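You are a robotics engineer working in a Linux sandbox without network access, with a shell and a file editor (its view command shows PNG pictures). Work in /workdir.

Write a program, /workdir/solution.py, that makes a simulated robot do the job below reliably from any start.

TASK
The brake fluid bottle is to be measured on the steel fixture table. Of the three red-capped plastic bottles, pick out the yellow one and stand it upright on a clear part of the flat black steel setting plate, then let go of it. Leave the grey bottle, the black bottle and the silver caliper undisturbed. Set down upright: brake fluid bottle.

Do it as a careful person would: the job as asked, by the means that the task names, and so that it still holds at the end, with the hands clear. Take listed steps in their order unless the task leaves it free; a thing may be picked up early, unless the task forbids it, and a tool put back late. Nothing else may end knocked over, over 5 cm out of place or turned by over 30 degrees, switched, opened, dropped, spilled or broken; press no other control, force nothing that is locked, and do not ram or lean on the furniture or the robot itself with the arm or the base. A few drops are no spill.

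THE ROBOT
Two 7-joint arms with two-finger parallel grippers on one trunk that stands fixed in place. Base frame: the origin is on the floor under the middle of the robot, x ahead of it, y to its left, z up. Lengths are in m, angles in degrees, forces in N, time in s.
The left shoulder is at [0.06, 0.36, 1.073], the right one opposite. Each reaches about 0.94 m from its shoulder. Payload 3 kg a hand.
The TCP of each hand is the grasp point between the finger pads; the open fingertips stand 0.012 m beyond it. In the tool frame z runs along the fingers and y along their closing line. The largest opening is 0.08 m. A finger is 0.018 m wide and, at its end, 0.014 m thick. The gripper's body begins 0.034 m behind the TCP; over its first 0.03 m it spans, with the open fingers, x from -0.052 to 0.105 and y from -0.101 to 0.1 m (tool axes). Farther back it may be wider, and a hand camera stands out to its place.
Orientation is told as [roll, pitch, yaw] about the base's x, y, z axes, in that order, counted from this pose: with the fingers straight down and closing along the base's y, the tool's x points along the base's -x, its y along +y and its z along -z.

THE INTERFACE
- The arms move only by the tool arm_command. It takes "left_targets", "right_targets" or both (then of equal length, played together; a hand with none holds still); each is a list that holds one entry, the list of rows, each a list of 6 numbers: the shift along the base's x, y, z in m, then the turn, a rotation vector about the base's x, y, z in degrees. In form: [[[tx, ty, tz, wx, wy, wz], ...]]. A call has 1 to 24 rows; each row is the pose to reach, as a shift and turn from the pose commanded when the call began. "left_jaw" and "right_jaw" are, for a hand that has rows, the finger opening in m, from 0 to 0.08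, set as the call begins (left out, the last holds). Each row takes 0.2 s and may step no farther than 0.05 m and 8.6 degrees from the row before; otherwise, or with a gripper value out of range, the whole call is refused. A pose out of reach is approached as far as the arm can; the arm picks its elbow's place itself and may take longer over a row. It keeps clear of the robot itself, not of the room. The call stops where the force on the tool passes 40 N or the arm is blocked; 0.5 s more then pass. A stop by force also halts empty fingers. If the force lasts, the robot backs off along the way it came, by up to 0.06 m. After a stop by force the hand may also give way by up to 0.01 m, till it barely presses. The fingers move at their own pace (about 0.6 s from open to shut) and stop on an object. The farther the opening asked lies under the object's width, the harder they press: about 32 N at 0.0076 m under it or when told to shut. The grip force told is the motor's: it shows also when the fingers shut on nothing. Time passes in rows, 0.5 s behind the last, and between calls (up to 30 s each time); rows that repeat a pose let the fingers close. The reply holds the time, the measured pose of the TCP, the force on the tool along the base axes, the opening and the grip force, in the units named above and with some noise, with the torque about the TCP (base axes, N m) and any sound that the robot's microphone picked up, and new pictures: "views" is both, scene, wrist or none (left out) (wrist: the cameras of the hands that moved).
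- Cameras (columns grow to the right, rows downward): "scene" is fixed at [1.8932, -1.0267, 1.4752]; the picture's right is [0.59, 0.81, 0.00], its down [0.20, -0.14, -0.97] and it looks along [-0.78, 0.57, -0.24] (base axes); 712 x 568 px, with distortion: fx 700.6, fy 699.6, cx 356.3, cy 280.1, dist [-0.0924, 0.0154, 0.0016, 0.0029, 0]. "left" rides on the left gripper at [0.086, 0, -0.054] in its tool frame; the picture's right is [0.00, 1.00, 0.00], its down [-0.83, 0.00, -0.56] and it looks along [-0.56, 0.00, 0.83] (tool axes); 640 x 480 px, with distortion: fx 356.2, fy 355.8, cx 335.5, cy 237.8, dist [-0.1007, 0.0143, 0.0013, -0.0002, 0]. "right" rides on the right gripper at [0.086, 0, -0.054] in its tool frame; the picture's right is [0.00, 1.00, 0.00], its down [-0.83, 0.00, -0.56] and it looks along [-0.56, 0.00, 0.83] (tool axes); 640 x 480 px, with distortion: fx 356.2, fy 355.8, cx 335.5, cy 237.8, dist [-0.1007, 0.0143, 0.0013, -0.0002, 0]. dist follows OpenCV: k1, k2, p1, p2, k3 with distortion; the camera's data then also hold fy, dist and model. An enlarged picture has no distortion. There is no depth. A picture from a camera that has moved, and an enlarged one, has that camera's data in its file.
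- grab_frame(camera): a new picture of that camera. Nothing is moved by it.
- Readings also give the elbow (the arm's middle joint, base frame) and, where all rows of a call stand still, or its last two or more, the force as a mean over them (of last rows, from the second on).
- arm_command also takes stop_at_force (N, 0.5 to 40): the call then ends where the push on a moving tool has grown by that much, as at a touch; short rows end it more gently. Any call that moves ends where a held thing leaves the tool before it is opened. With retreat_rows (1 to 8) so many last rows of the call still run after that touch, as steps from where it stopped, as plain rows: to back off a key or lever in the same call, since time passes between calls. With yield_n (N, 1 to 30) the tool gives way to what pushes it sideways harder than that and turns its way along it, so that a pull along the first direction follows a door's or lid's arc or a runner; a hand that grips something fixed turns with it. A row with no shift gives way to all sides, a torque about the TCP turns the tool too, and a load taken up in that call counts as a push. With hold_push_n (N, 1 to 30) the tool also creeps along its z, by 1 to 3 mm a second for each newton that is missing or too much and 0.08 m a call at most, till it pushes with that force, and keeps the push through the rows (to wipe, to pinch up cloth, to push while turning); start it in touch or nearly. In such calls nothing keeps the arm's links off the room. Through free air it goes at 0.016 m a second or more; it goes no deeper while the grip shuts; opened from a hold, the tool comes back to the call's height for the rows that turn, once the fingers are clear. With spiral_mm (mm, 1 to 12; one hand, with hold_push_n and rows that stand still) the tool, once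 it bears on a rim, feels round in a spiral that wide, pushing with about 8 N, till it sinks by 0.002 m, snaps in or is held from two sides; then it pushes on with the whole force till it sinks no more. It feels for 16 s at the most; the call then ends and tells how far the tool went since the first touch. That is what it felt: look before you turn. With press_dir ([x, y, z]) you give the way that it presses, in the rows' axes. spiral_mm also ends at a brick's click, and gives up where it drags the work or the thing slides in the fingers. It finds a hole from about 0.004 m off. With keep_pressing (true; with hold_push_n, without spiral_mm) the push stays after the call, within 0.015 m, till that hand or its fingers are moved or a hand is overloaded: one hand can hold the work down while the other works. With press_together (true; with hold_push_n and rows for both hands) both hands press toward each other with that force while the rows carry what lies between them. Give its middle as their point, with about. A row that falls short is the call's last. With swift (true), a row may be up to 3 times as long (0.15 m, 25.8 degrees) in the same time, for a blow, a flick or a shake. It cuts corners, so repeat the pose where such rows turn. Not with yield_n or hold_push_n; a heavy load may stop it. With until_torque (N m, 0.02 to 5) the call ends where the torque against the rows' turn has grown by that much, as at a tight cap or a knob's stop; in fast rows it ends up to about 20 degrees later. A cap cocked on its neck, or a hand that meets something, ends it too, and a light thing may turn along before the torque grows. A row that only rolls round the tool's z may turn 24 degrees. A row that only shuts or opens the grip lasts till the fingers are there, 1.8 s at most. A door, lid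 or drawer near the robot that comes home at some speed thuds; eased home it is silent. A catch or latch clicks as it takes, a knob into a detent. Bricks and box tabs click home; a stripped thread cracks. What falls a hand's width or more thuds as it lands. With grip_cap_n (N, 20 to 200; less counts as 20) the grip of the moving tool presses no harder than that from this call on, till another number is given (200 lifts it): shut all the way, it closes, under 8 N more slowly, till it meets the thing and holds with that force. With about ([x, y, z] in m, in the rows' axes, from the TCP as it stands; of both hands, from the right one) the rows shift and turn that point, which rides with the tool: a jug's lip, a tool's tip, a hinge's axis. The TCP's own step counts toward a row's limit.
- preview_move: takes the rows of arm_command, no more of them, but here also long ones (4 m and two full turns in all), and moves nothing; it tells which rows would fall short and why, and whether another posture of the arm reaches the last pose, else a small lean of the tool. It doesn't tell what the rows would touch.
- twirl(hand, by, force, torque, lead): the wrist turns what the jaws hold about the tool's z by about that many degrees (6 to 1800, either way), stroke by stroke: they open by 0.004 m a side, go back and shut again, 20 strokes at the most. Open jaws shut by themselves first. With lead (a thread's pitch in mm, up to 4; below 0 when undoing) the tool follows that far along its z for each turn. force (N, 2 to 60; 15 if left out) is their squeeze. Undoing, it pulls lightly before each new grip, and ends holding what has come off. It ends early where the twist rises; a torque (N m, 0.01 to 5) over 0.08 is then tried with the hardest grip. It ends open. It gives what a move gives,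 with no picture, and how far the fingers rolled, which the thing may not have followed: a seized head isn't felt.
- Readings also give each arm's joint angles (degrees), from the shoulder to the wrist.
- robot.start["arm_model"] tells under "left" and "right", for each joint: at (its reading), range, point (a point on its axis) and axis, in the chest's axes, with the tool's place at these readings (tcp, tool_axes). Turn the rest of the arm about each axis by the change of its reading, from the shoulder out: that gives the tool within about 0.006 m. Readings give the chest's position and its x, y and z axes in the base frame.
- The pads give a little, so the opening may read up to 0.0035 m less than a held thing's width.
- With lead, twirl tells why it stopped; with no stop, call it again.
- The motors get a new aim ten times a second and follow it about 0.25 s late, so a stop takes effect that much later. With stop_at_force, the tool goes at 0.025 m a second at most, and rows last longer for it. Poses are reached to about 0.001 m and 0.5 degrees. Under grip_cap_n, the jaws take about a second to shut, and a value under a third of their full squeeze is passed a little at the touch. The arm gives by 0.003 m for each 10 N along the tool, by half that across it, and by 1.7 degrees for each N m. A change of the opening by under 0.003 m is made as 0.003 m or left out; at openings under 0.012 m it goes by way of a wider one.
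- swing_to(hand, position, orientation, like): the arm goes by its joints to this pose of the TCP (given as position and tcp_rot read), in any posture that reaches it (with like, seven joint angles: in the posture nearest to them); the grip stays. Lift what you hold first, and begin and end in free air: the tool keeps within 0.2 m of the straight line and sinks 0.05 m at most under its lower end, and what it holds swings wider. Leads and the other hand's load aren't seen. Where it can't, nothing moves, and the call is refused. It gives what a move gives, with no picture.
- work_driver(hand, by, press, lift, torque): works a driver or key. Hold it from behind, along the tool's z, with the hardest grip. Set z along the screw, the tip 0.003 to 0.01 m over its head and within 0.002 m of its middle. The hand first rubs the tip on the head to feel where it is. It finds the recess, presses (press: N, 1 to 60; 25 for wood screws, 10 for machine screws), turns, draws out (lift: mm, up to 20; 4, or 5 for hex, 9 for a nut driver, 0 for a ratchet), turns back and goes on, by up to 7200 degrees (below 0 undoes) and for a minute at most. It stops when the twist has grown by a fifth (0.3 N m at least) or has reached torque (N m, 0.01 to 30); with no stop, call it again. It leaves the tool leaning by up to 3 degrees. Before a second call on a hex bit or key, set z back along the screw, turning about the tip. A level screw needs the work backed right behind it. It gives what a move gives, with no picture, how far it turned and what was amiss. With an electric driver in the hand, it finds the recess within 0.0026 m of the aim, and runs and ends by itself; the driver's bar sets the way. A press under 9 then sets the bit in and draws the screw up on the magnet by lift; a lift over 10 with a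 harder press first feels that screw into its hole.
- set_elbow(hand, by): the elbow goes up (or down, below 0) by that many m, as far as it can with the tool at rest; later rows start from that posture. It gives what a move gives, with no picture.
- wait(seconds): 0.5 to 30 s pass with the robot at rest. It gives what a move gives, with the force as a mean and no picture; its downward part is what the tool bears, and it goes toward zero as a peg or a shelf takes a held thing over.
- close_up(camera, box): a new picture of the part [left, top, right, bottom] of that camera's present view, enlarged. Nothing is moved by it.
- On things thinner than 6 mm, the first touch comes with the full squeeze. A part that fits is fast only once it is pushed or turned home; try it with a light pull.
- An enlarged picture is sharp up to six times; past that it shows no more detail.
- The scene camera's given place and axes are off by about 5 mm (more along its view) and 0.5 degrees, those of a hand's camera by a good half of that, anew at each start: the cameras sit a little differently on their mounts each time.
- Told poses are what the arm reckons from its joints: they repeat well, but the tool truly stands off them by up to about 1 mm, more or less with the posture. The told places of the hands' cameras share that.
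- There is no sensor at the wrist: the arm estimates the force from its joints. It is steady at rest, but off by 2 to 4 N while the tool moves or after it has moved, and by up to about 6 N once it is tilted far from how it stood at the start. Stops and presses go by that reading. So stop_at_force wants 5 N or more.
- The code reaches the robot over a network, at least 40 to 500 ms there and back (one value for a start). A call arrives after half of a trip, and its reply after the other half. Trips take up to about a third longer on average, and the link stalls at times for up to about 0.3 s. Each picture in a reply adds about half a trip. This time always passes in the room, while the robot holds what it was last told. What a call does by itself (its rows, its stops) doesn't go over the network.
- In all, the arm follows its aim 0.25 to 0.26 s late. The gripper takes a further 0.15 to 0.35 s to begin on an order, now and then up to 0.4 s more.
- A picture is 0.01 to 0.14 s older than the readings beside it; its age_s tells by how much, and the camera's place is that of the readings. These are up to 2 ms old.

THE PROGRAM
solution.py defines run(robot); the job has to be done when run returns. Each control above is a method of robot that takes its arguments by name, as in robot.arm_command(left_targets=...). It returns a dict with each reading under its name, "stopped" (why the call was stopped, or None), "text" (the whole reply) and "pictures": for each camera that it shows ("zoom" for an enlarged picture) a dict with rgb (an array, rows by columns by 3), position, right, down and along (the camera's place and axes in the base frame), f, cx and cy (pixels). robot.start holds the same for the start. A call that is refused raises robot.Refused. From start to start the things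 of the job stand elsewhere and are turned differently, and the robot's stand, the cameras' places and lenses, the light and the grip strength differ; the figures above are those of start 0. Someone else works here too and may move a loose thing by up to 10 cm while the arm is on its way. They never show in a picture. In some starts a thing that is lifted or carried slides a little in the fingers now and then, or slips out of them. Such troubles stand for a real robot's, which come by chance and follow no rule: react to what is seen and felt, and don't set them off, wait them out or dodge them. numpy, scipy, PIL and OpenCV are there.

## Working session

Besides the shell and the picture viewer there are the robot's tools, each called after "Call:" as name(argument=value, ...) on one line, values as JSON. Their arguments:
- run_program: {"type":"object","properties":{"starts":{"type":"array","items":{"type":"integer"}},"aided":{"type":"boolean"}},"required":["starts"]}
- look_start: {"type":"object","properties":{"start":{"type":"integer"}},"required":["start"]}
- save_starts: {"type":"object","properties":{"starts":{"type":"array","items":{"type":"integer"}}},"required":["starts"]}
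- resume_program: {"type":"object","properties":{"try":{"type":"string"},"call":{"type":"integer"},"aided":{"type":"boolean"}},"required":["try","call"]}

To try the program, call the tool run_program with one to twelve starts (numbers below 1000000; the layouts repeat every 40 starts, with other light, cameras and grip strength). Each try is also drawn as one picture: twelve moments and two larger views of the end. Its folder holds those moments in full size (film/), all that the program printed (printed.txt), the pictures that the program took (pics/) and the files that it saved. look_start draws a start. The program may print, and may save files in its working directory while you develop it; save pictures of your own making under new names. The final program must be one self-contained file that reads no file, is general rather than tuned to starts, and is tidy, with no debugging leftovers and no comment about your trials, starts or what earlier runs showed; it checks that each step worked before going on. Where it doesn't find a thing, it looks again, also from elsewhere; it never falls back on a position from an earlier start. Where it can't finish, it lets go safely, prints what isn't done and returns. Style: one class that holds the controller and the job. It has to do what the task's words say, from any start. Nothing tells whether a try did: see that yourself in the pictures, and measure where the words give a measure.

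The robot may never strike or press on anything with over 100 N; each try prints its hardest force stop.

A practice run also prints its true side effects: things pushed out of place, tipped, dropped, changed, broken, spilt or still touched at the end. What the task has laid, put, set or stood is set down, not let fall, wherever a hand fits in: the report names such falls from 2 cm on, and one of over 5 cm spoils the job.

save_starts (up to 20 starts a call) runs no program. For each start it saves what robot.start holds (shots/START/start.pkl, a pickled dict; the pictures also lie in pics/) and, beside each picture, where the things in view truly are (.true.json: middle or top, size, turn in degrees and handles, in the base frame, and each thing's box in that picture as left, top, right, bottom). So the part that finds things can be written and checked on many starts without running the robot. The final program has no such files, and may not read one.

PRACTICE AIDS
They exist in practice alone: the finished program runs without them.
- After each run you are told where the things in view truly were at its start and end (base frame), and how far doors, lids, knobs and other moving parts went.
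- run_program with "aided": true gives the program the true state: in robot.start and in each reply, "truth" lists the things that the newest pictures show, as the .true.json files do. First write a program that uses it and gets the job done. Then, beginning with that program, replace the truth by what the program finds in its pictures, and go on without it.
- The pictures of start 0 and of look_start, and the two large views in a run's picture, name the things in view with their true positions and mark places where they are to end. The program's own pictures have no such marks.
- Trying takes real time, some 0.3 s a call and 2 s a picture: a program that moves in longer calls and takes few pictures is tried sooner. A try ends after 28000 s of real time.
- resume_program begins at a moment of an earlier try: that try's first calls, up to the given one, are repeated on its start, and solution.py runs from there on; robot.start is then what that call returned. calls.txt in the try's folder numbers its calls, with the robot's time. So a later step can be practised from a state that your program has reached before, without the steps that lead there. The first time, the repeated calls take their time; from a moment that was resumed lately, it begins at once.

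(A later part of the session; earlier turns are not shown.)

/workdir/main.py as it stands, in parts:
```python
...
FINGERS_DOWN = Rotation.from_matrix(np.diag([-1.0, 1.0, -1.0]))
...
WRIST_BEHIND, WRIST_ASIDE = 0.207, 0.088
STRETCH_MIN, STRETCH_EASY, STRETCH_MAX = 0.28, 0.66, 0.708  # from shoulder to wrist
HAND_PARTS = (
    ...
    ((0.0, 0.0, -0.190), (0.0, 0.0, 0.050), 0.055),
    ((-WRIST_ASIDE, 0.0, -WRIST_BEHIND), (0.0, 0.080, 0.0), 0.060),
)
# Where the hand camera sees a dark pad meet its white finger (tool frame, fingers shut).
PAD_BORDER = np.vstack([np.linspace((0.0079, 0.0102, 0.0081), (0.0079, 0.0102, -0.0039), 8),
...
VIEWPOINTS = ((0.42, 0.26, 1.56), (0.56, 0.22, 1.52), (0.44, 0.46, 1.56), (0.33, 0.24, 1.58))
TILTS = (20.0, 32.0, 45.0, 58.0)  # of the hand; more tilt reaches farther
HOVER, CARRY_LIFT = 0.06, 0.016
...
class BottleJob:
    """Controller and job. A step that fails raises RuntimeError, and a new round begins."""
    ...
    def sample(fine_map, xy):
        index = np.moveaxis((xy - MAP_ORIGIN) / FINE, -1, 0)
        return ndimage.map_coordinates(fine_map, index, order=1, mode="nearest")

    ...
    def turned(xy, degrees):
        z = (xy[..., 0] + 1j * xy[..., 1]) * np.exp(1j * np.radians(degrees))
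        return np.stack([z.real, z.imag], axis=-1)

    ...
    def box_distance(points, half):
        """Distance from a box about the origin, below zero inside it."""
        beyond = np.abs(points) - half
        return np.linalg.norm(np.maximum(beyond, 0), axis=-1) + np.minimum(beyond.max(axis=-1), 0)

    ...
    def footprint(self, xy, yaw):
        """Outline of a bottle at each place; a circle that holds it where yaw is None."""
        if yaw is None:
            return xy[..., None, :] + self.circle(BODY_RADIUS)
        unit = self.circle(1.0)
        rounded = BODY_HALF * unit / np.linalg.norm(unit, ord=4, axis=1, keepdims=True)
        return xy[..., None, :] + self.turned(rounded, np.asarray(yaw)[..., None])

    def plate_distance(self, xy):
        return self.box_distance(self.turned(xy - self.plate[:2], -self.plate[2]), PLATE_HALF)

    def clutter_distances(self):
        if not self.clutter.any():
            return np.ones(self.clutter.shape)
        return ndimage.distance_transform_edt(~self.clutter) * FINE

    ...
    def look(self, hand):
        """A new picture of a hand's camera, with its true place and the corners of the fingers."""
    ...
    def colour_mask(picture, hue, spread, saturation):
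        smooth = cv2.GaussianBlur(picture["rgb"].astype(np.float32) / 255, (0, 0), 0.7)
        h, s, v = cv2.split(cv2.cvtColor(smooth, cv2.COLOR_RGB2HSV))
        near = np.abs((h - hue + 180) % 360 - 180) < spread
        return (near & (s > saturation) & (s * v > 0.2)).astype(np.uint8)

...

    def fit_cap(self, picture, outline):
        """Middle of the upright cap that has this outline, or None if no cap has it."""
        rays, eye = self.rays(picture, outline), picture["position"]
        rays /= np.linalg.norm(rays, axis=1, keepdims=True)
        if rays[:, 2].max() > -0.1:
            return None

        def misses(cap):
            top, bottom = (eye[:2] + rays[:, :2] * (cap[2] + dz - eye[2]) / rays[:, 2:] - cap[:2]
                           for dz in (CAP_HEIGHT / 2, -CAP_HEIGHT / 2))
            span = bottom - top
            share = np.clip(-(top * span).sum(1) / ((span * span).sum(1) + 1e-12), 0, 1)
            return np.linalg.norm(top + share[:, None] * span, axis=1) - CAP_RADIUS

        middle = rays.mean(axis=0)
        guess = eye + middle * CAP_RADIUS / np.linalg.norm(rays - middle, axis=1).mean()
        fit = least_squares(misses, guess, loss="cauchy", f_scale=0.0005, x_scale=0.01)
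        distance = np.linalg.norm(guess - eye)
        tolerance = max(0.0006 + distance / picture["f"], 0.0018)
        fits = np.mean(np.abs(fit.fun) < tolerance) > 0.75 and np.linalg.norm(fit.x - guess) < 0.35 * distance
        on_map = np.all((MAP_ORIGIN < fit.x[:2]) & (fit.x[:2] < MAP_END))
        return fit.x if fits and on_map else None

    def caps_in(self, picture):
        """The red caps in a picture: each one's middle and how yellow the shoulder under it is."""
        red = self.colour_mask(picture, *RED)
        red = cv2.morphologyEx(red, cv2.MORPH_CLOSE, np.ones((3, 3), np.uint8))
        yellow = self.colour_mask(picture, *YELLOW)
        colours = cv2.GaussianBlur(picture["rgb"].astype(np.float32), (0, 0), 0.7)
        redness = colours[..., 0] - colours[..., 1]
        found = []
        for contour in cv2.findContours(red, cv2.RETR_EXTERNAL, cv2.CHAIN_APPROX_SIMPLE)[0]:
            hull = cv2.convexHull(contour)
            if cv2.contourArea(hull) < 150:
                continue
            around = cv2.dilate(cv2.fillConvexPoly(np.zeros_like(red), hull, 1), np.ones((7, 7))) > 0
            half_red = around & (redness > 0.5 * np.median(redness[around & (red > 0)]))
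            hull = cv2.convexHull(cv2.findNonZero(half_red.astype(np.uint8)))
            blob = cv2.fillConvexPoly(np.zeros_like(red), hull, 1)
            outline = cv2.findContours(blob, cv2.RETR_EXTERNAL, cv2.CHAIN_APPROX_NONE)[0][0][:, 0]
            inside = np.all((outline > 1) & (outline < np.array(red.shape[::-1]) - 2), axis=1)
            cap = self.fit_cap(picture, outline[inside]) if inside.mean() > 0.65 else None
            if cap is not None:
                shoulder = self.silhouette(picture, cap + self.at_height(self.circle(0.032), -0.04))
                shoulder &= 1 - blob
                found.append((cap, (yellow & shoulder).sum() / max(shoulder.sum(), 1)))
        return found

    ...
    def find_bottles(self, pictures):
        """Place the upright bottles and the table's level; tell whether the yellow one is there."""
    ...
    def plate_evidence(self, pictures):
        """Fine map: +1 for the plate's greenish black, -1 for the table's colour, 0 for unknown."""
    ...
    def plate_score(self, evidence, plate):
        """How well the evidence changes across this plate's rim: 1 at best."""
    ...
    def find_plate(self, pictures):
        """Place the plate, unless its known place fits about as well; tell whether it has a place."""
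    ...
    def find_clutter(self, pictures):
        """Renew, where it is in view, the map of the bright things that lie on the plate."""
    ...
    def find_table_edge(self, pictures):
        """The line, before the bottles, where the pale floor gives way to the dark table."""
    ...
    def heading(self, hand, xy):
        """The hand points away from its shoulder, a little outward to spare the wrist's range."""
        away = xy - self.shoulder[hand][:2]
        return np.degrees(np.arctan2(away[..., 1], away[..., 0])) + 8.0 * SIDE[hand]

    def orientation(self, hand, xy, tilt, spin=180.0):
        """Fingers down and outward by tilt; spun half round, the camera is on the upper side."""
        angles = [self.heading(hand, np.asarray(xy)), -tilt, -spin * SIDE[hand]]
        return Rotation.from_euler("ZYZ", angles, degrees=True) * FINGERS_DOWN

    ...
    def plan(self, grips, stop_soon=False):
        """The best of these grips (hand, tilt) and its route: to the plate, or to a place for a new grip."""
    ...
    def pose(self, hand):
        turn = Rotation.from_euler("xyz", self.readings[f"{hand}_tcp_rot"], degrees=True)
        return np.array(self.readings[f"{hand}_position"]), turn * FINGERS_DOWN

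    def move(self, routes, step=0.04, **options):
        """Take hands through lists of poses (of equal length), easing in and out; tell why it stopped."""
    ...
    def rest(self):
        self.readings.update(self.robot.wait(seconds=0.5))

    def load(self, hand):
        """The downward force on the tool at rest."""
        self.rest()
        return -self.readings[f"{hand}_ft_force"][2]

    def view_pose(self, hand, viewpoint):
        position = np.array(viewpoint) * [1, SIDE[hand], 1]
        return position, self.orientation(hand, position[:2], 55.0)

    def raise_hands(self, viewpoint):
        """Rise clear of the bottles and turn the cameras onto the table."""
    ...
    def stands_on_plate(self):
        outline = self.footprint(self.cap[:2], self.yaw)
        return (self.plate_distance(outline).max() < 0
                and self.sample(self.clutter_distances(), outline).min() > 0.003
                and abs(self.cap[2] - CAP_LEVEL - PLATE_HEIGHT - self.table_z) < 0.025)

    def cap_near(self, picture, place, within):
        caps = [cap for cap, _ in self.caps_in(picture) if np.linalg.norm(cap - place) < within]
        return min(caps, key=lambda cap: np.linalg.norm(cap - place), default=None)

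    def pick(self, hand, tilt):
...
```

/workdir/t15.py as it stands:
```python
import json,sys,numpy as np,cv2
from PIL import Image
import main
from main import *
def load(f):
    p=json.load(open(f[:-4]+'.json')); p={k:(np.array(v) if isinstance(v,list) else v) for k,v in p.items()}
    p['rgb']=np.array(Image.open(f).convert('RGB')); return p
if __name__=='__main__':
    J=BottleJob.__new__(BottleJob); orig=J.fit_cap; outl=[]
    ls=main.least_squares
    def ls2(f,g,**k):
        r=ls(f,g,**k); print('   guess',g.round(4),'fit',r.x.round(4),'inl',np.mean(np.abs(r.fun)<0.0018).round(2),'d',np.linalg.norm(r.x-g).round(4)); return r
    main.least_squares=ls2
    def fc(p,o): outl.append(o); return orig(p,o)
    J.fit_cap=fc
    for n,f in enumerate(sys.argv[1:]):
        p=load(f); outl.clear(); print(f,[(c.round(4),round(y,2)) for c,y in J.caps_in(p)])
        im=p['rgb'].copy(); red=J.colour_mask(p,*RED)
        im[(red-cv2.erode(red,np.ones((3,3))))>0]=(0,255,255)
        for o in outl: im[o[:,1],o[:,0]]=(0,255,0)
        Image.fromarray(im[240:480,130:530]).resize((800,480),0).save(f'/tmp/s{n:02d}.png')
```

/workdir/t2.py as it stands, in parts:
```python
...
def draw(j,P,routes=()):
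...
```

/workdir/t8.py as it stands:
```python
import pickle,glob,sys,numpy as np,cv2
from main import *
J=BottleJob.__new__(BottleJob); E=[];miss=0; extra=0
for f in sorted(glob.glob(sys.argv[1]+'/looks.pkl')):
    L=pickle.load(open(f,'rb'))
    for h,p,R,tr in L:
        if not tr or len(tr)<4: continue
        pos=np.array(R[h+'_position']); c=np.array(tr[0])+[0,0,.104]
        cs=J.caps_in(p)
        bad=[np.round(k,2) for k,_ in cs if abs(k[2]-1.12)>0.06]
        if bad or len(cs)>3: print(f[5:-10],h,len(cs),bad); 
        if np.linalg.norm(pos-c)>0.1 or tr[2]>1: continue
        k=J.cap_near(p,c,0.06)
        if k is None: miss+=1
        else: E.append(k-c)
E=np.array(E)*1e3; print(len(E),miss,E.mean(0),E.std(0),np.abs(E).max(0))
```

View /workdir/m.png

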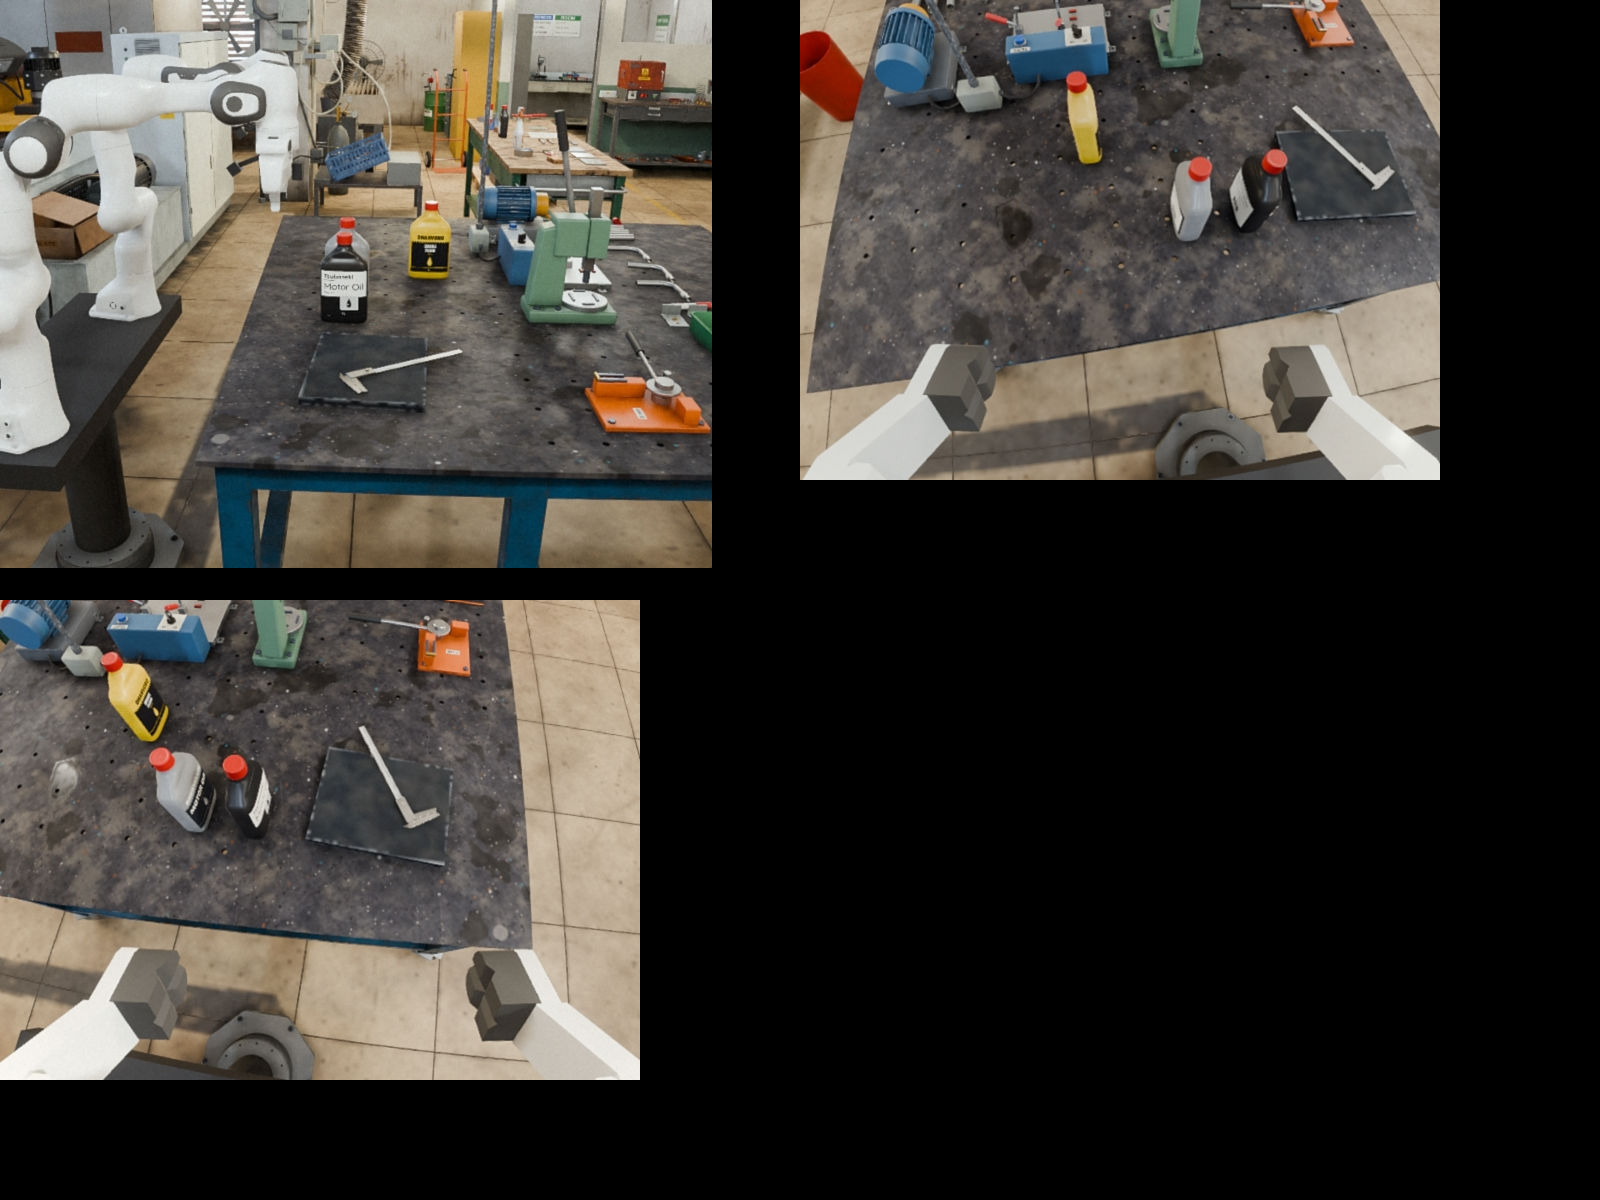

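Call:
save_starts(starts=[20,21,22,23,24,25,26,27,28,29,30,31,32,33,34,35,36,37,38,39])

```text
shots/20: start.pkl, pics/000_scene.true.json, pics/000_right.true.json, pics/000_left.true.json
shots/21: start.pkl, pics/000_scene.true.json, pics/000_right.true.json, pics/000_left.true.json
shots/22: start.pkl, pics/000_scene.true.json, pics/000_right.true.json, pics/000_left.true.json
shots/23: start.pkl, pics/000_scene.true.json, pics/000_right.true.json, pics/000_left.true.json
shots/24: start.pkl, pics/000_scene.true.json, pics/000_right.true.json, pics/000_left.true.json
shots/25: start.pkl, pics/000_scene.true.json, pics/000_right.true.json, pics/000_left.true.json
shots/26: start.pkl, pics/000_scene.true.json, pics/000_right.true.json, pics/000_left.true.json
shots/27: start.pkl, pics/000_scene.true.json, pics/000_right.true.json, pics/000_left.true.json
shots/28: start.pkl, pics/000_scene.true.json, pics/000_right.true.json, pics/000_left.true.json
shots/29: start.pkl, pics/000_scene.true.json, pics/000_right.true.json, pics/000_left.true.json
shots/30: start.pkl, pics/000_scene.true.json, pics/000_right.true.json, pics/000_left.true.json
shots/31: start.pkl, pics/000_scene.true.json, pics/000_right.true.json, pics/000_left.true.json
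shots/32: start.pkl, pics/000_scene.true.json, pics/000_right.true.json, pics/000_left.true.json
shots/33: start.pkl, pics/000_scene.true.json, pics/000_right.true.json, pics/000_left.true.json
shots/34: start.pkl, pics/000_scene.true.json, pics/000_right.true.json, pics/000_left.true.json
shots/35: start.pkl, pics/000_scene.true.json, pics/000_right.true.json, pics/000_left.true.json
shots/36: start.pkl, pics/000_scene.true.json, pics/000_right.true.json, pics/000_left.true.json
shots/37: start.pkl, pics/000_scene.true.json, pics/000_right.true.json, pics/000_left.true.json
shots/38: start.pkl, pics/000_scene.true.json, pics/000_right.true.json, pics/000_left.true.json
shots/39: start.pkl, pics/000_scene.true.json, pics/000_right.true.json, pics/000_left.true.json
```

```bash
cd /workdir && python - <<'EOF'
import json,glob,numpy as np,pickle
from main import *
rows=[]
for s in range(40):
    t=json.load(open(f'/workdir/shots/{s}/pics/000_scene.true.json'))['things']
    b=[x for x in t if x['name']=='brake fluid bottle']; p=[x for x in t if 'plate' in x['name']]
    st=pickle.load(open(f'shots/{s}/start.pkl','rb'))
    if not b: print(s,'none'); continue
    c=np.array(b[0]['centre'][:2]); d=min(np.hypot(*(c-[.06,.36])),np.hypot(*(c-[.06,-.36])))
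    rows.append((round(d,3),s,c.tolist(),p[0]['centre'][:2],st['chest position'][2]))
for r in sorted(rows)[-10:]: print(r)
print(sorted(rows)[:2])
for tilt in (45,58,65,70,75,80,85,90,100,110):
  out=[]
  for spin in (180,0):
    ax=(Rotation.from_euler("YZ",[-tilt,spin],degrees=True)*FINGERS_DOWN).as_matrix()
    d=np.arange(.6,1.0,.001); sh=np.c_[-d,0*d,0*d+1.073-1.145]@ax
    st=np.hypot(np.hypot(*sh[:,:2].T)-WRIST_ASIDE,sh[:,2]+WRIST_BEHIND)
    out.append([d[st<m].max().round(3) for m in (.708,.715,.719)])
  print(tilt,out)
st=pickle.load(open(f'shots/30/start.pkl','rb')); m=st['arm_model']['left']
print(m)
EOF
```

```text
(np.float64(0.763), 35, [0.82, 0.431], [0.817, -0.371], 1.0728)
(np.float64(0.767), 13, [0.786, 0.112], [0.767, -0.481], 1.073)
(np.float64(0.771), 28, [0.831, 0.337], [0.817, -0.423], 1.0729)
(np.float64(0.774), 19, [0.81, 0.168], [0.817, -0.52], 1.0732)
(np.float64(0.78), 10, [0.792, 0.092], [0.689, -0.323], 1.0729)
(np.float64(0.786), 20, [0.836, 0.487], [0.919, -0.273], 1.073)
(np.float64(0.831), 8, [0.891, 0.386], [0.785, -0.273], 1.0729)
(np.float64(0.844), 27, [0.895, 0.238], [0.717, -0.36], 1.0729)
(np.float64(0.854), 1, [0.894, 0.177], [0.767, -0.504], 1.073)
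(np.float64(0.919), 30, [0.977, 0.303], [0.812, -0.323], 1.073)
[(np.float64(0.433), 22, [0.493, 0.353], [0.658, -0.273], 1.0729), (np.float64(0.452), 38, [0.495, 0.237], [0.678, -0.323], 1.073)]
45 [[np.float64(0.899), np.float64(0.906), np.float64(0.91)], [np.float64(0.899), np.float64(0.906), np.float64(0.91)]]
58 [[np.float64(0.922), np.float64(0.929), np.float64(0.933)], [np.float64(0.922), np.float64(0.929), np.float64(0.933)]]
65 [[np.float64(0.928), np.float64(0.935), np.float64(0.939)], [np.float64(0.928), np.float64(0.935), np.float64(0.939)]]
70 [[np.float64(0.93), np.float64(0.937), np.float64(0.941)], [np.float64(0.93), np.float64(0.937), np.float64(0.941)]]
75 [[np.float64(0.929), np.float64(0.936), np.float64(0.94)], [np.float64(0.929), np.float64(0.936), np.float64(0.94)]]
80 [[np.float64(0.926), np.float64(0.933), np.float64(0.937)], [np.float64(0.926), np.float64(0.933), np.float64(0.937)]]
85 [[np.float64(0.921), np.float64(0.928), np.float64(0.932)], [np.float64(0.921), np.float64(0.928), np.float64(0.932)]]
90 [[np.float64(0.914), np.float64(0.921), np.float64(0.925)], [np.float64(0.914), np.float64(0.921), np.float64(0.925)]]
100 [[np.float64(0.916), np.float64(0.923), np.float64(0.927)], [np.float64(0.916), np.float64(0.923), np.float64(0.927)]]
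110 [[np.float64(0.927), np.float64(0.934), np.float64(0.938)], [np.float64(0.927), np.float64(0.934), np.float64(0.938)]]
{'at': [7.7, -10.79, 6.94, 102.33, 1.29, 88.36, 14.45], 'range': [[-164.0, 164.0], [-99.0, 99.0], [-164.0, 164.0], [6.0, 174.0], [-164.0, 164.0], [-33.0, 179.0], [-209.0, 119.0]], 'point': [[0.06, 0.36, 0.0], [0.06, 0.36, 0.0], [0.0014, 0.3679, 0.3104], [0.0798, 0.3473, 0.3257], [0.4532, 0.2489, 0.3973], [0.4532, 0.2489, 0.3973], [0.5385, 0.2269, 0.2904]], 'axis': [[0.0, 0.0, -1.0], [0.134, 0.991, 0.0], [0.1855, -0.0251, -0.9823], [0.2505, 0.9678, 0.0226], [-0.9679, 0.2499, 0.0283], [0.25, 0.9682, 0.0001], [-0.0003, 0.0, 1.0]], 'slides': [False, False, False, False, False, False, False], 'tcp': [0.5385, 0.2269, 0.1904], 'tool_axes': [[-1.0, 0.0005, -0.0003], [0.0005, 1.0, 0.0], [0.0003, 0.0, -1.0]]}
```

```bash
cd /workdir && cp main.py main_v13.py && cat > reachtail.py <<'EOF'


def run(robot):
    j = BottleJob(robot); j.raise_hands(VIEWPOINTS[0]); h = 'left'
    way = j.turned(np.array([1.0, 0.0]), 12.0)
    for tilt in (58.0, 68.0):
        for z in (1.175, 1.112):
            for d in (0.90, 0.92, 0.925, 0.93, 0.935, 0.94, 0.90):
                xy = j.shoulder[h][:2] + d * way; R = j.orientation(h, xy, tilt); p = np.append(xy, z)
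                sh = R.inv().apply(j.shoulder[h] - p)
                st = np.hypot(np.hypot(*sh[:2]) - WRIST_ASIDE, sh[2] + WRIST_BEHIND)
                t = j.readings['t']
                s = j.move({h: [(p, R)]}); j.rest()
                print(tilt, z, d, 'stretch %.4f' % st, ((j.pose(h)[0] - p) * 1e3).round(1), '%.1f' % np.degrees((j.pose(h)[1] * R.inv()).magnitude()), [round(q) for q in j.readings[h + '_joint angles']], j.readings[h + '_ft_force'], '%.1f' % (j.readings['t'] - t), (s or '')[:60])
EOF
cat main.py reachtail.py > solution.py
```

```text
(no output)
```

Call:
run_program(starts=[30], aided=true)

```text
start 30: the program ran to its end; ended at 82 s after 58 calls; force stops 0; side effects: none; picture: runs/015_start30/film.png
truly, at the start (base frame, m): brake fluid bottle middle [0.977, 0.303, 1.011], turned 0.0 degrees; steel setting plate middle [0.812, -0.323, 0.909], turned -4.0 degrees; lid middle [0.744, -0.04, 1.115], turned 0.0 degrees; lid middle [0.744, 0.1, 1.115], turned 0.0 degrees; motor oil bottle middle [0.744, -0.04, 1.011], turned 0.0 degrees; motor oil bottle middle [0.744, 0.1, 1.011], turned 0.0 degrees; caliper slide middle [0.796, -0.389, 0.923], slid to 0.0 (shut 0.0, open 0.14); vernier caliper middle [0.898, -0.342, 0.92], turned 29.0 degrees
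truly, at the end (base frame, m): brake fluid bottle middle [0.977, 0.303, 1.011], turned 0.0 degrees; steel setting plate middle [0.812, -0.323, 0.909], turned -4.0 degrees; lid middle [0.977, 0.303, 1.115], turned 0.0 degrees; fixture test button middle [1.245, 0.45, 1.02], slid to -0.0 (shut 0.0, open 0.005); fixture power switch middle [1.245, 0.3, 1.024], turned to 0.0 degrees (shut 0.0, open 90.0)
truly, parts that move: caliper slide slides from 0 (shut) to 140 (open) mm: 0 at the start, 0 to 0 on the way, 0 at the end; fixture test button slides from 0 (shut) to 5 (open) mm: -0 at the start, -0 to -0 on the way, -0 at the end; fixture power switch turns from 0 (shut) to 90 (open) degrees: 0 at the start, 0 to 0 on the way, 0 at the end; side toggle clamp turns from 0 (shut) to 80 (open) degrees: -0 at the start, -0 to -0 on the way, -0 at the end
4, 67, -30, 25, 21, 33, -172] [0.4, 2.5, -0.8] 2.3 the left hand fell short
58.0 1.175 0.94 stretch 0.7318 [-12.7  -2.7  -1. ] 0.2 [-4, 67, -30, 25, 21, 33, -172] [0.4, 1.7, -1.4] 2.1 the left hand fell short
58.0 1.175 0.9 stretch 0.6926 [ 0.4 -0.   0.1] 0.2 [6, 50, -30, 57, 23, 19, -179] [-0.1, 2.0, 0.1] 2.6 
58.0 1.112 0.9 stretch 0.6827 [ 0.5 -0.   0.2] 0.2 [6, 52, -27, 63, 23, 12, -180] [0.2, 1.4, 0.4] 2.7 
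58.0 1.112 0.92 stretch 0.7026 [ 0.  -0.3 -0.7] 0.2 [3, 59, -28, 51, 22, 17, -177] [-0.3, 2.3, -0.4] 2.5 
58.0 1.112 0.925 stretch 0.7076 [ 0.5 -0.2 -0.7] 0.2 [2, 61, -28, 47, 21, 18, -176] [0.7, 1.4, 0.3] 2.6 
58.0 1.112 0.93 stretch 0.7126 [ 0.  -0.2 -0.8] 0.2 [0, 64, -28, 42, 21, 21, -175] [0.2, 2.1, -1.3] 2.5 
58.0 1.112 0.935 stretch 0.7175 [ 0.4 -0.4 -0.5] 0.2 [-2, 68, -28, 34, 20, 24, -173] [0.3, 1.4, 0.2] 2.5 
58.0 1.112 0.94 stretch 0.7225 [-2.9 -1.4 -0.4] 0.2 [-7, 68, -15, 30, 3, 25, -167] [0.1, 2.4, -1.1] 2.7 
58.0 1.112 0.9 stretch 0.6827 [-3.  -1.5 -1. ] 0.2 [-1, 49, -17, 65, 2, 10, -167] [1.1, 2.1, 0.2] 2.6 
68.0 1.175 0.9 stretch 0.6828 [-3.5 -1.3 -0.4] 0.2 [1, 47, -21, 66, 0, 2, -163] [1.0, 3.9, -0.6] 2.7 
68.0 1.175 0.92 stretch 0.7025 [-3.6 -1.1 -1. ] 0.2 [-2, 53, -19, 54, 0, 6, -163] [-0.2, 2.7, -1.2] 2.6 
68.0 1.175 0.925 stretch 0.7075 [-3.1 -0.8 -0.6] 0.2 [-3, 55, -19, 51, 0, 8, -163] [0.3, 2.3, -0.5] 2.5 
68.0 1.175 0.93 stretch 0.7124 [-3.1 -1.1 -1.1] 0.2 [-4, 58, -18, 46, 0, 10, -163] [1.9, 2.2, 0.3] 2.6 
68.0 1.175 0.935 stretch 0.7174 [-3.3 -1.5 -0.4] 0.2 [-5, 60, -18, 41, 0, 12, -163] [0.3, 4.0, 0.6] 2.5 
68.0 1.175 0.94 stretch 0.7223 [-3.1 -1.2 -0.8] 0.2 [-6, 65, -17, 32, 0, 17, -163] [0.1, 3.5, 0.5] 2.6 
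68.0 1.175 0.9 stretch 0.6828 [-3.1 -1.7 -0.3] 0.2 [2, 48, -22, 65, 2, 2, -165] [1.2, 3.0, -0.7] 2.5 
68.0 1.112 0.9 stretch 0.6762 [-2.8 -1.6 -0.8] 0.2 [2, 52, -23, 68, 1, -5, -162] [1.5, 1.9, -0.1] 2.8 
68.0 1.112 0.92 stretch 0.6962 [-3.4 -1.6 -0.7] 0.2 [0, 57, -22, 58, 1, 0, -161] [0.4, 4.1, 0.3] 2.5 
68.0 1.112 0.925 stretch 0.7012 [-3.4 -1.1 -0.4] 0.2 [-1, 58, -21, 55, 1, 1, -161] [-0.5, 2.4, 0.4] 2.6 
68.0 1.112 0.93 stretch 0.7062 [-2.8 -1.6 -0.9] 0.2 [-2, 60, -21, 51, 1, 3, -161] [-0.2, 1.2, 1.0] 2.5 
68.0 1.112 0.935 stretch 0.7112 [-3.1 -1.2 -0.2] 0.2 [-3, 62, -20, 47, 1, 5, -161] [-0.5, 1.0, -0.2] 2.5 
68.0 1.112 0.94 stretch 0.7162 [-2.6 -1.8 -0.7] 0.2 [-4, 65, -20, 42, 1, 7, -161] [0.5, 2.9, 0.2] 2.6 
68.0 1.112 0.9 stretch 0.6762 [-2.8 -1.3 -0.5] 0.2 [2, 52, -23, 68, -1, -4, -160] [0.2, 3.3, -0.5] 2.5
```

```bash
cd /workdir && cp main.py solution.py; sed -n 28,31p runs/015_start30/calls.txt | cut -c1-400; head -5 runs/015_start30/printed.txt; cat data.py; cat t13.py; cat t14.py; cat t10.py; cat inject.py; cat brief.py; ls runs | cut -c1-3 | uniq -c
```

```text
28 43.3 s wait
29 44.6 s arm_command
30 45.9 s wait
31 47.4 s arm_command
58.0 1.175 0.9 stretch 0.6926 [-0.   0.2  0.2] 0.3 [6, 51, -31, 57, 25, 20, -181] [-0.2, 2.0, -0.6] 5.9 
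58.0 1.175 0.92 stretch 0.7122 [-0.4  0.4  0. ] 0.3 [2, 58, -31, 42, 24, 26, -177] [-0.5, 1.3, 0.3] 2.6 
58.0 1.175 0.925 stretch 0.7171 [-0.2  0.2  0.2] 0.3 [0, 62, -31, 35, 23, 29, -175] [0.8, 1.9, 0.1] 2.5 
58.0 1.175 0.93 stretch 0.7220 [-3.  -0.1 -0.7] 0.2 [-4, 67, -29, 26, 21, 33, -173] [0.1, 1.6, -0.3] 2.6 
58.0 1.175 0.935 stretch 0.7269 [-7.8 -1.5 -0.8] 0.2 [-4, 67, -30, 25, 21, 33, -172] [0.4, 2.5, -0.8] 2.3 the left hand fell short
import pickle,glob,json,re,numpy as np
def truth(s):
    th=[]
    for c in ('scene','left','right'): th+=json.load(open(f'shots/{s}/pics/000_{c}.true.json'))['things']
    g=lambda n:[t for t in th if t['name']==n]
    return dict(bottle=g('brake fluid bottle')[0],plate=g('steel setting plate')[0],caps=np.unique([t['centre'] for t in g('lid')],axis=0))
def sets():
    for f in sorted(glob.glob('runs/00[34]_start*/log.pkl')):
        s=int(re.search(r'start(\d+)',f).group(1))
        yield s,dict(pickle.load(open(f,'rb'))),truth(s)
import pickle,numpy as np,cv2
import main as M
from t2 import job,draw
D=pickle.load(open('/tmp/D.pkl','rb')); seen=set(); ims=[]
for s,tp,pr in sorted(D,key=lambda d:d[0]%40):
    if s%40 in seen: continue
    seen.add(s%40)
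    j,r=job(s%40); P=pr[0][1]; j.find_bottles(P); j.find_plate(P); j.find_clutter(P); j.find_table_edge(P)
    routes=[]; c0,y0=j.cap.copy(),j.yaw; txt=''; g=1
    for k in range(4):
        h,tl,rt=j.plan([(h,t_) for h in M.SIDE for t_ in M.TILTS]); routes.append((h,rt)); txt+=f' {h}{tl:.0f}'
        fp=j.footprint(rt,j.yaw+j.heading(h,rt)-j.heading(h,rt[0]))
        for o in j.others: g=min(g,j.box_distance(fp-o[:2],M.BODY_HALF).min())
        j.yaw+=j.heading(h,rt[-1])-j.heading(h,rt[0]); j.cap=np.r_[rt[-1],j.cap[2]]
        if j.stands_on_plate(): break
    fp=j.footprint(j.cap[:2],j.yaw); txt+=' gap %.0f margins %.0f %.0f'%(g*1e3,-1e3*j.plate_distance(fp).max(),1e3*j.sample(j.clutter_distances(),fp).min())
    j.cap,j.yaw=c0,y0; ims.append(draw(j,P[1],routes)[30:260,:]); print(s,txt)
while len(ims)%4: ims.append(0*ims[0])
cv2.imwrite('m.png',cv2.resize(np.vstack([np.hstack(ims[i:i+4]) for i in range(0,len(ims),4)])[...,::-1],None,fx=.85,fy=.85,interpolation=cv2.INTER_AREA))
import pickle,numpy as np,cv2
from main import *
from t2 import job
D=pickle.load(open('/tmp/D.pkl','rb'))
for s,tp,pr in D:
    j,r=job(0); out=[]
    for R,P,tr in pr:
        if [h for h in SIDE if R[h+'_finger_gap']<0.06]: continue
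        ok=j.find_bottles(P); G=j.group_caps(P)
        sp=max(np.linalg.norm(g[0][1]-g[-1][1]) for g in G)
        out.append(f"{'' if ok else 'FAIL'}{''.join(str(len(g)) for g in G)} sp{sp*1e3:.0f} e{np.linalg.norm(j.cap[:2]-tr[0][:2])*1e3:.0f} z{(j.table_z-.9)*1e3:.0f} dz{(j.cap[2]-j.table_z-tr[0][2]+.9-.104)*1e3:.0f} y{(j.yaw-tr[1]+90)%180-90:.0f}")
    print(s,out[0],'|',out[-1],[o for o in out[1:-1] if o[:4]!='222 '] or '')
import pickle,glob,re,numpy as np,cv2
import main as M
from t2 import job
from t9 import tplate,pairs
D=[];seen=set()
for f in sorted(glob.glob('runs/00[568]_*/looks.pkl'),reverse=True):
    s=int(re.findall(r'start(\d+)',f)[0])
    if s in seen: continue
    seen.add(s); L=pickle.load(open(f,'rb')); pr=list(pairs(L))
    D.append((s,tplate(s),pr))
pickle.dump(D,open('/tmp/D.pkl','wb'))
ims=[]
for s,tp,pr in D:
    if s not in (80,41,49,57,81,52,44,50): continue
    j,r=job(0); P=pr[0][1]; j.find_bottles(P)
    c,v=j.top_view(P[1],j.table_z+0.018); light=c.mean(2)
    cb=cv2.GaussianBlur(c,(0,0),1.2); tint=cb[...,1]-cb[...,0]; dark=v&(light<np.percentile(light[v],30)+0.55); tint-=np.median(tint[dark])
    ridge=light-cv2.GaussianBlur(light,(0,0),2.0)
    i,k=((tp-M.MAP_ORIGIN)/M.FINE).astype(int); sl=np.s_[i-80:i+80,k-80:k+80]
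    ims.append(np.vstack([np.clip(x[sl]*v[sl],0,255) for x in (tint*1000+60,ridge*600+128,(light-np.median(light[dark]))*200+128)]))
cv2.imwrite('m.png',cv2.resize(np.hstack(ims),None,fx=1.25,fy=1.25))


_move = BottleJob.move
def _m(self, routes, step=0.04, **o):
    if o.get('stop_at_force') == 5 and not getattr(self, 'injected', 0):
        h = self.holder; ps = routes[h]
        for i, (p, r) in enumerate(ps):
            if i and self.plate_distance(p[:2]) < 0.02:
                _move(self, {h: ps[:i + 1]}, step)
                self.injected = 1
                print('TEST slip at rim', round(float(self.plate_distance(p[:2])), 3), round(float(self.gap_to_plate(p[:2])), 3))
                self.command({h: [self.commanded[h]]}, **{h + '_jaw': 0.044})
                self.command({h: [self.commanded[h]]}, **{h + '_jaw': 0.0})
                return 'test'
    return _move(self, routes, step, **o)
BottleJob.move = _m
_sv = BottleJob.survey
def _s(self):
    _sv(self)
    if not getattr(self, 'shifted_once', 0):
        self.shifted_once = 1
        rng = np.random.default_rng(int(self.robot.start['left_position'][0] * 1e4))
        k = rng.integers(2); d = self.turned(np.array([rng.uniform(0.05, 0.1), 0]), rng.uniform(0, 360))
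        print('TEST belief shift', ['target', 'other', 'plate', 'caliper'][k], d.round(3))
        if k == 0: self.cap[:2] += d
        if k == 1: self.others[0][:2] += d
        if k == 2: self.plate[:2] += d
        if k >= 2: self.clutter = np.roll(self.clutter, tuple((d / FINE).astype(int)), (0, 1))
BottleJob.survey = _s
import sys,re,glob
for f in sorted(glob.glob(f'runs/{sys.argv[1]}_start*/log.txt')):
    t=open(f).read()
    sl=[float(x)*1e3 for x in re.findall(r'check_carry.*?slide (\S+)',t)]
    pl=re.findall(r'survey.*\n plan (\w)\w+ (\d+)',t)
    tl=re.findall(r'check_carry.*, (\d+), [\d.]+\)\n',t)
    q7=[int(x) for x in re.findall(r'(-?\d+)\] F',t)]
    print(f[9:-8],''.join(a+b for a,b in pl),'slide',[round(x) for x in sl],'tilt',''.join(tl),'q7',min(q7),'grip',max(map(float,re.findall(r' g \S+ (\S+)',t))),'pics',re.findall(r'tab \S+ \S+ (\d+)',t),set(re.findall(r'RAISED.{0,80}|\[\'.{0,60}',t)) or '')
      1 002
      4 003
     12 004
      6 005
     12 006
      1 007
     12 008
      3 009
      8 010
      8 011
     10 012
     10 013
      1 015
```

```bash
cd /workdir && python - <<'EOF'
s=open('main.py').read()
def rep(a,b):
    global s
    assert s.count(a)==1,a
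    s=s.replace(a,b)
rep("0.28, 0.66, 0.708","0.28, 0.66, 0.712")
rep("""    ((-WRIST_ASIDE, 0.0, -WRIST_BEHIND), (0.0, 0.080, 0.0), 0.060),
""","""    ((-WRIST_ASIDE, 0.0, -WRIST_BEHIND), (0.0, 0.080, 0.0), 0.060),
    ((-WRIST_ASIDE, 0.0, -WRIST_BEHIND - 0.080), (0.0, 0.080, 0.080), 0.050),
""")
rep("TILTS = (20.0, 32.0, 45.0, 58.0)","TILTS = (20.0, 32.0, 45.0, 58.0, 66.0)")
rep('''    def fit_cap(self, picture, outline):
        """Middle of the upright cap that has this outline, or None if no cap has it."""''',
'''    def fit_cap(self, picture, outline, agreement):
        """Middle of the upright cap that agrees with that much of this outline, or None if none does."""''')
rep("""        fits = np.mean(np.abs(fit.fun) < tolerance) > 0.75 and np.linalg.norm(fit.x - guess) < 0.35 * distance
""","""        fits = np.mean(np.abs(fit.fun) < tolerance) > agreement and np.linalg.norm(fit.x - guess) < 0.35 * distance
""")
rep("    def caps_in(self, picture):","    def caps_in(self, picture, agreement=0.75):")
rep("""        redness = colours[..., 0] - colours[..., 1]
""","""        redness = colours[..., 0] - colours[..., 1]
        surely_red = cv2.erode(red, np.ones((5, 5), np.uint8)) > 0  # also where it lies in shade
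""")
rep("""            half_red = around & (redness > 0.5 * np.median(redness[around & (red > 0)]))
            hull = cv2.convexHull(cv2.findNonZero(half_red.astype(np.uint8)))
""","""            half_red = redness > 0.5 * np.median(redness[around & (red > 0)])
            hull = cv2.convexHull(cv2.findNonZero((around & (half_red | surely_red)).astype(np.uint8)))
""")
rep("self.fit_cap(picture, outline[inside]) if","self.fit_cap(picture, outline[inside], agreement) if")
rep("""    def cap_near(self, picture, place, within):
        caps = [cap for cap, _ in self.caps_in(picture) if np.linalg.norm(cap - place) < within]
""","""    def cap_near(self, picture, place, within):
        \"\"\"The cap that is expected at this place; shade or glare may spoil half of its outline.\"\"\"
        caps = [cap for cap, _ in self.caps_in(picture, agreement=0.5) if np.linalg.norm(cap - place) < within]
""")
open('main.py','w').write(s)
EOF
cat > t16.py <<'EOF'
import glob,sys,numpy as np,cv2
import main, main_v13
from t15 import load
from multiprocessing import Pool
def one(f):
    p=load(f); out=[]
    for M in (main_v13,main):
        J=M.BottleJob.__new__(M.BottleJob); rec=[]
        from scipy.optimize import least_squares as ls
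        def ls2(fn,g,**k):
            r=ls(fn,g,**k); d=np.linalg.norm(g-p['position']); rec.append((d,np.mean(np.abs(r.fun)<max(.0006+d/p['f'],.0018)),np.linalg.norm(r.x-g)/d,*r.x)); return r
        M.least_squares=ls2
        n=len(J.caps_in(p)); out.append((n,rec))
    big=main.BottleJob.colour_mask(p,*main.RED)[300:,200:470].sum()
    return f,p['position'][2],big,out
if __name__=='__main__':
    fs=[f for f in sorted(glob.glob(sys.argv[1]+'/pics/*t.png')) if '/000_' not in f]
    R=Pool(4).map(one,fs); A=[]
    for f,z,big,(o,n) in R:
        if o[0]!=n[0]: print(f,o[0],n[0])
        if z<1.4:
            a,b=[min(x[1],default=(9,0,0,0,0,0)) for x in (o,n)]
            if b[0]>0.2: print('no near',f,big)
            else: A.append((a[1],b[1],b[2],*(np.array(b[3:])-a[3:])*1e3))
    A=np.array(A); np.set_printoptions(precision=2,suppress=True); print(len(A)); print(np.percentile(A,[0,1,5,50,95,100],axis=0))
EOF
nproc; time python t16.py 'runs/01[23]_*'; python t8.py 'runs/00[678]_*'
```

```text
2
runs/013_start37/pics/039_right.png 0 1
runs/013_start37/pics/066_right.png 0 1
runs/013_start37/pics/095_right.png 0 1
runs/013_start37/pics/112_right.png 0 1
runs/013_start37/pics/122_right.png 0 1
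runs/013_start37/pics/132_right.png 0 1
runs/013_start37/pics/142_right.png 0 1
279
[[ 0.73  0.81  0.05 -0.16 -0.06 -0.04]
 [ 0.74  0.82  0.06 -0.03 -0.05 -0.03]
 [ 0.81  0.84  0.06 -0.01 -0.01 -0.  ]
 [ 1.    1.    0.09  0.    0.    0.  ]
 [ 1.    1.    0.1   0.04  0.01  0.17]
 [ 1.    1.    0.12  0.23  0.06  0.86]]
006_start50 right 3 [array([ 0.67, -0.32,  0.97])]
006_start52 right 3 [array([0.69, 0.47, 1.04])]
385 0 [-0.02295789  0.03128064 -0.75887231] [0.73369257 0.74977682 0.83857288] [2.55596387 2.39150584 3.40577717]
real	0m26.191s
user	0m37.312s
sys	0m13.518s
```

```bash
cd /workdir && cat > t17.py <<'EOF'
import glob,sys,numpy as np,cv2,pickle
import main
from t15 import load
src=open('main.py').read().replace("            cap = self.fit_cap(","            REC.append((cv2.contourArea(hull),inside.mean()))\n            cap = self.fit_cap(")
G={'REC':[]}; exec(src,G); J=G['BottleJob'].__new__(G['BottleJob']); A=[]
for f in sorted(glob.glob('runs/01[0-3]_*/pics/*t.png')+glob.glob('runs/008_*/pics/*t.png')):
    if '/000_' in f: continue
    import json
    if json.load(open(f[:-4]+'.json'))['position'][2]>1.4: continue
    p=load(f); G['REC'].clear(); J.caps_in(p)
    if G['REC']: A.append((round(max(G['REC'])[1],2),f,round(np.degrees(np.arccos(-p['along'][2]))),p['position'][2],p['f'],p['cy']))
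A.sort(); print(len(A)); [print(a) for a in A[:12]]
print(np.percentile([a[4:] for a in A],[0,50,100],axis=0))
EOF
python t17.py
cat > t18.py <<'EOF'
import pickle,glob,re,numpy as np,cv2,sys
import main as M, main_v13 as O
from t2 import draw
from t15 import load
from multiprocessing import Pool
class Rb: pass
def one(s):
    d=[d for d in sorted(glob.glob('runs/00[568]_*')+glob.glob('runs/01[23]_*')) if int(re.findall(r'start(\d+)',d)[0])%40==s]
    if not d: return None,f'{s} none'
    fs=[f for f in sorted(glob.glob(d[-1]+'/pics/*t.png')) if '/000_' not in f][:2]; txt=f'{s}'
    for X in (O,M):
        r=Rb(); r.start=pickle.load(open(f'shots/{s}/start.pkl','rb')); j=X.BottleJob(r)
        j.pose=lambda h:j.view_pose(h,X.VIEWPOINTS[0]); r.grab_frame=lambda camera:{'pictures':{camera:load([f for f in fs if camera in f][0])}}
        P=[j.look(h) for h in X.SIDE]
        j.find_bottles(P); j.find_plate(P); j.find_clutter(P); j.find_table_edge(P)
        routes=[]; c0,y0=j.cap.copy(),j.yaw; g=1; txt+=' |'
        try:
          for k in range(4):
            h,tl,rt=j.plan([(h,t_) for h in X.SIDE for t_ in X.TILTS]); routes.append((h,rt)); txt+=f' {h[0]}{tl:.0f}'
            fp=j.footprint(rt,j.yaw+j.heading(h,rt)-j.heading(h,rt[0]))
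            for o in j.others: g=min(g,j.box_distance(fp-o[:2],M.BODY_HALF).min())
            j.yaw+=j.heading(h,rt[-1])-j.heading(h,rt[0]); j.cap=np.r_[rt[-1],j.cap[2]]
            if j.stands_on_plate(): break
        except RuntimeError as e: txt+=' FAIL'
        fp=j.footprint(j.cap[:2],j.yaw); txt+=' gap %.0f m %.0f %.0f'%(g*1e3,-1e3*j.plate_distance(fp).max(),1e3*j.sample(j.clutter_distances(),fp).min())
    j.cap,j.yaw=c0,y0; txt+=' score %.2f'%j.plate_score(j.plate_evidence(P),j.plate)
    im=draw(j,P[1],routes)[30:280,:].copy(); cv2.putText(im,str(s),(5,25),0,.9,(255,255,255),2)
    return im,txt
if __name__=='__main__':
    R=Pool(2).map(one,range(40)); ims=[i for i,t in R if i is not None][-20:]; [print(t) for i,t in R]
    while len(ims)%4: ims.append(0*ims[0])
    cv2.imwrite('m.png',cv2.resize(np.vstack([np.hstack(ims[i:i+4]) for i in range(0,len(ims),4)])[...,::-1],None,fx=.85,fy=.85,interpolation=cv2.INTER_AREA))
EOF
time OMP_NUM_THREADS=1 python t18.py
```

```text
861
(np.float64(0.54), 'runs/010_start82/pics/109_right.png', 2, np.float64(1.2362), 356.2, 237.8)
(np.float64(0.71), 'runs/011_start51/pics/078_right.png', 2, np.float64(1.2365), 356.2, 237.8)
(np.float64(0.72), 'runs/012_start29/pics/012_left.png', 2, np.float64(1.2028), 356.2, 237.8)
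(np.float64(0.72), 'runs/012_start29/pics/015_left.png', 2, np.float64(1.203), 356.2, 237.8)
(np.float64(0.72), 'runs/012_start29/pics/018_left.png', 2, np.float64(1.2184), 356.2, 237.8)
(np.float64(0.72), 'runs/012_start29/pics/023_left.png', 2, np.float64(1.2188), 356.2, 237.8)
(np.float64(0.72), 'runs/012_start29/pics/028_left.png', 2, np.float64(1.2191), 356.2, 237.8)
(np.float64(0.72), 'runs/012_start29/pics/033_left.png', 2, np.float64(1.2191), 356.2, 237.8)
(np.float64(0.72), 'runs/012_start29/pics/038_left.png', 2, np.float64(1.2372), 356.2, 237.8)
(np.float64(0.72), 'runs/012_start29/pics/043_left.png', 2, np.float64(1.2368), 356.2, 237.8)
(np.float64(0.73), 'runs/011_start51/pics/051_right.png', 2, np.float64(1.2026), 356.2, 237.8)
(np.float64(0.73), 'runs/011_start51/pics/056_right.png', 2, np.float64(1.2183), 356.2, 237.8)
[[356.2 237.8]
 [356.2 237.8]
 [356.2 237.8]]
0 | l45 gap 60 m 53 52 | l45 gap 60 m 53 52 score 0.47
1 | l45 r45 gap 40 m 48 43 | l45 r45 gap 40 m 48 43 score 0.44
2 | l45 gap 36 m 45 64 | l45 gap 36 m 45 64 score 0.54
3 | l32 gap 57 m 40 39 | l32 gap 57 m 40 39 score 0.55
4 | l32 gap 54 m 49 51 | l32 gap 54 m 49 51 score 0.51
5 | r20 gap 40 m 47 50 | r20 gap 40 m 47 50 score 0.54
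6 | l20 r20 gap 40 m 42 49 | l20 r20 gap 40 m 42 49 score 0.53
7 | r45 gap 27 m 50 51 | r45 gap 27 m 50 51 score 0.51
8 | l32 r20 gap 55 m 44 45 | l32 r20 gap 55 m 44 45 score 0.52
9 | r32 gap 62 m 49 43 | r32 gap 62 m 49 43 score 0.44
10 | r45 gap 51 m 47 57 | r45 gap 51 m 47 57 score 0.49
11 | l45 gap 30 m 47 62 | l45 gap 30 m 47 62 score 0.55
12 | l20 gap 53 m 51 44 | l20 gap 53 m 51 44 score 0.53
13 | r45 gap 39 m 48 50 | r45 gap 39 m 48 50 score 0.53
14 | l20 r32 gap 74 m 52 54 | l20 r32 gap 74 m 52 54 score 0.54
15 | l45 gap 59 m 48 53 | l45 gap 59 m 48 53 score 0.53
16 | l45 gap 51 m 54 52 | l45 gap 51 m 54 52 score 0.50
17 | l32 gap 38 m 39 41 | l32 gap 38 m 39 41 score 0.51
18 | r20 gap 32 m 53 52 | r20 gap 32 m 53 52 score 0.54
19 | l20 r20 gap 52 m 54 55 | l20 r20 gap 52 m 54 55 score 0.46
20 | l20 r45 gap 73 m 53 52 | l20 r45 gap 73 m 53 52 score 0.56
21 | l45 gap 53 m 43 44 | l45 gap 53 m 43 44 score 0.53
22 | l32 gap 48 m 41 40 | l32 gap 48 m 41 40 score 0.54
23 | r45 gap 44 m 44 45 | r45 gap 44 m 44 45 score 0.46
24 | l45 gap 40 m 49 59 | l45 gap 40 m 49 59 score 0.58
25 | r45 gap 40 m 44 40 | r45 gap 40 m 44 40 score 0.53
26 | r32 gap 50 m 41 41 | r32 gap 50 m 41 41 score 0.49
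27 | l45 r32 gap 42 m 42 38 | l45 r32 gap 42 m 42 38 score 0.44
28 | l20 r20 gap 61 m 44 48 | l20 r20 gap 61 m 44 48 score 0.54
29 | l32 gap 50 m 46 46 | l32 gap 50 m 46 46 score 0.54
30 | FAIL gap 1000 m -512 519 | l58 r20 gap 38 m 44 37 score 0.56
31 | r20 gap 41 m 44 48 | r20 gap 41 m 44 48 score 0.49
32 | l20 gap 63 m 43 47 | l20 gap 63 m 43 47 score 0.52
33 | l32 gap 47 m 43 36 | l32 gap 47 m 43 36 score 0.54
34 | l32 gap 38 m 43 51 | l32 gap 38 m 43 51 score 0.50
35 | l20 r20 gap 56 m 52 52 | l20 r20 gap 56 m 52 52 score 0.53
36 | l45 gap 48 m 41 47 | l45 gap 48 m 41 47 score 0.58
37 | r20 gap 45 m 53 52 | r20 gap 45 m 53 52 score 0.50
38 | l45 gap 53 m 51 58 | l45 gap 53 m 51 58 score 0.52
39 | l32 r32 gap 34 m 47 43 | l32 r32 gap 34 m 47 43 score 0.49
real	3m0.763s
user	5m13.255s
sys	0m21.726s
```

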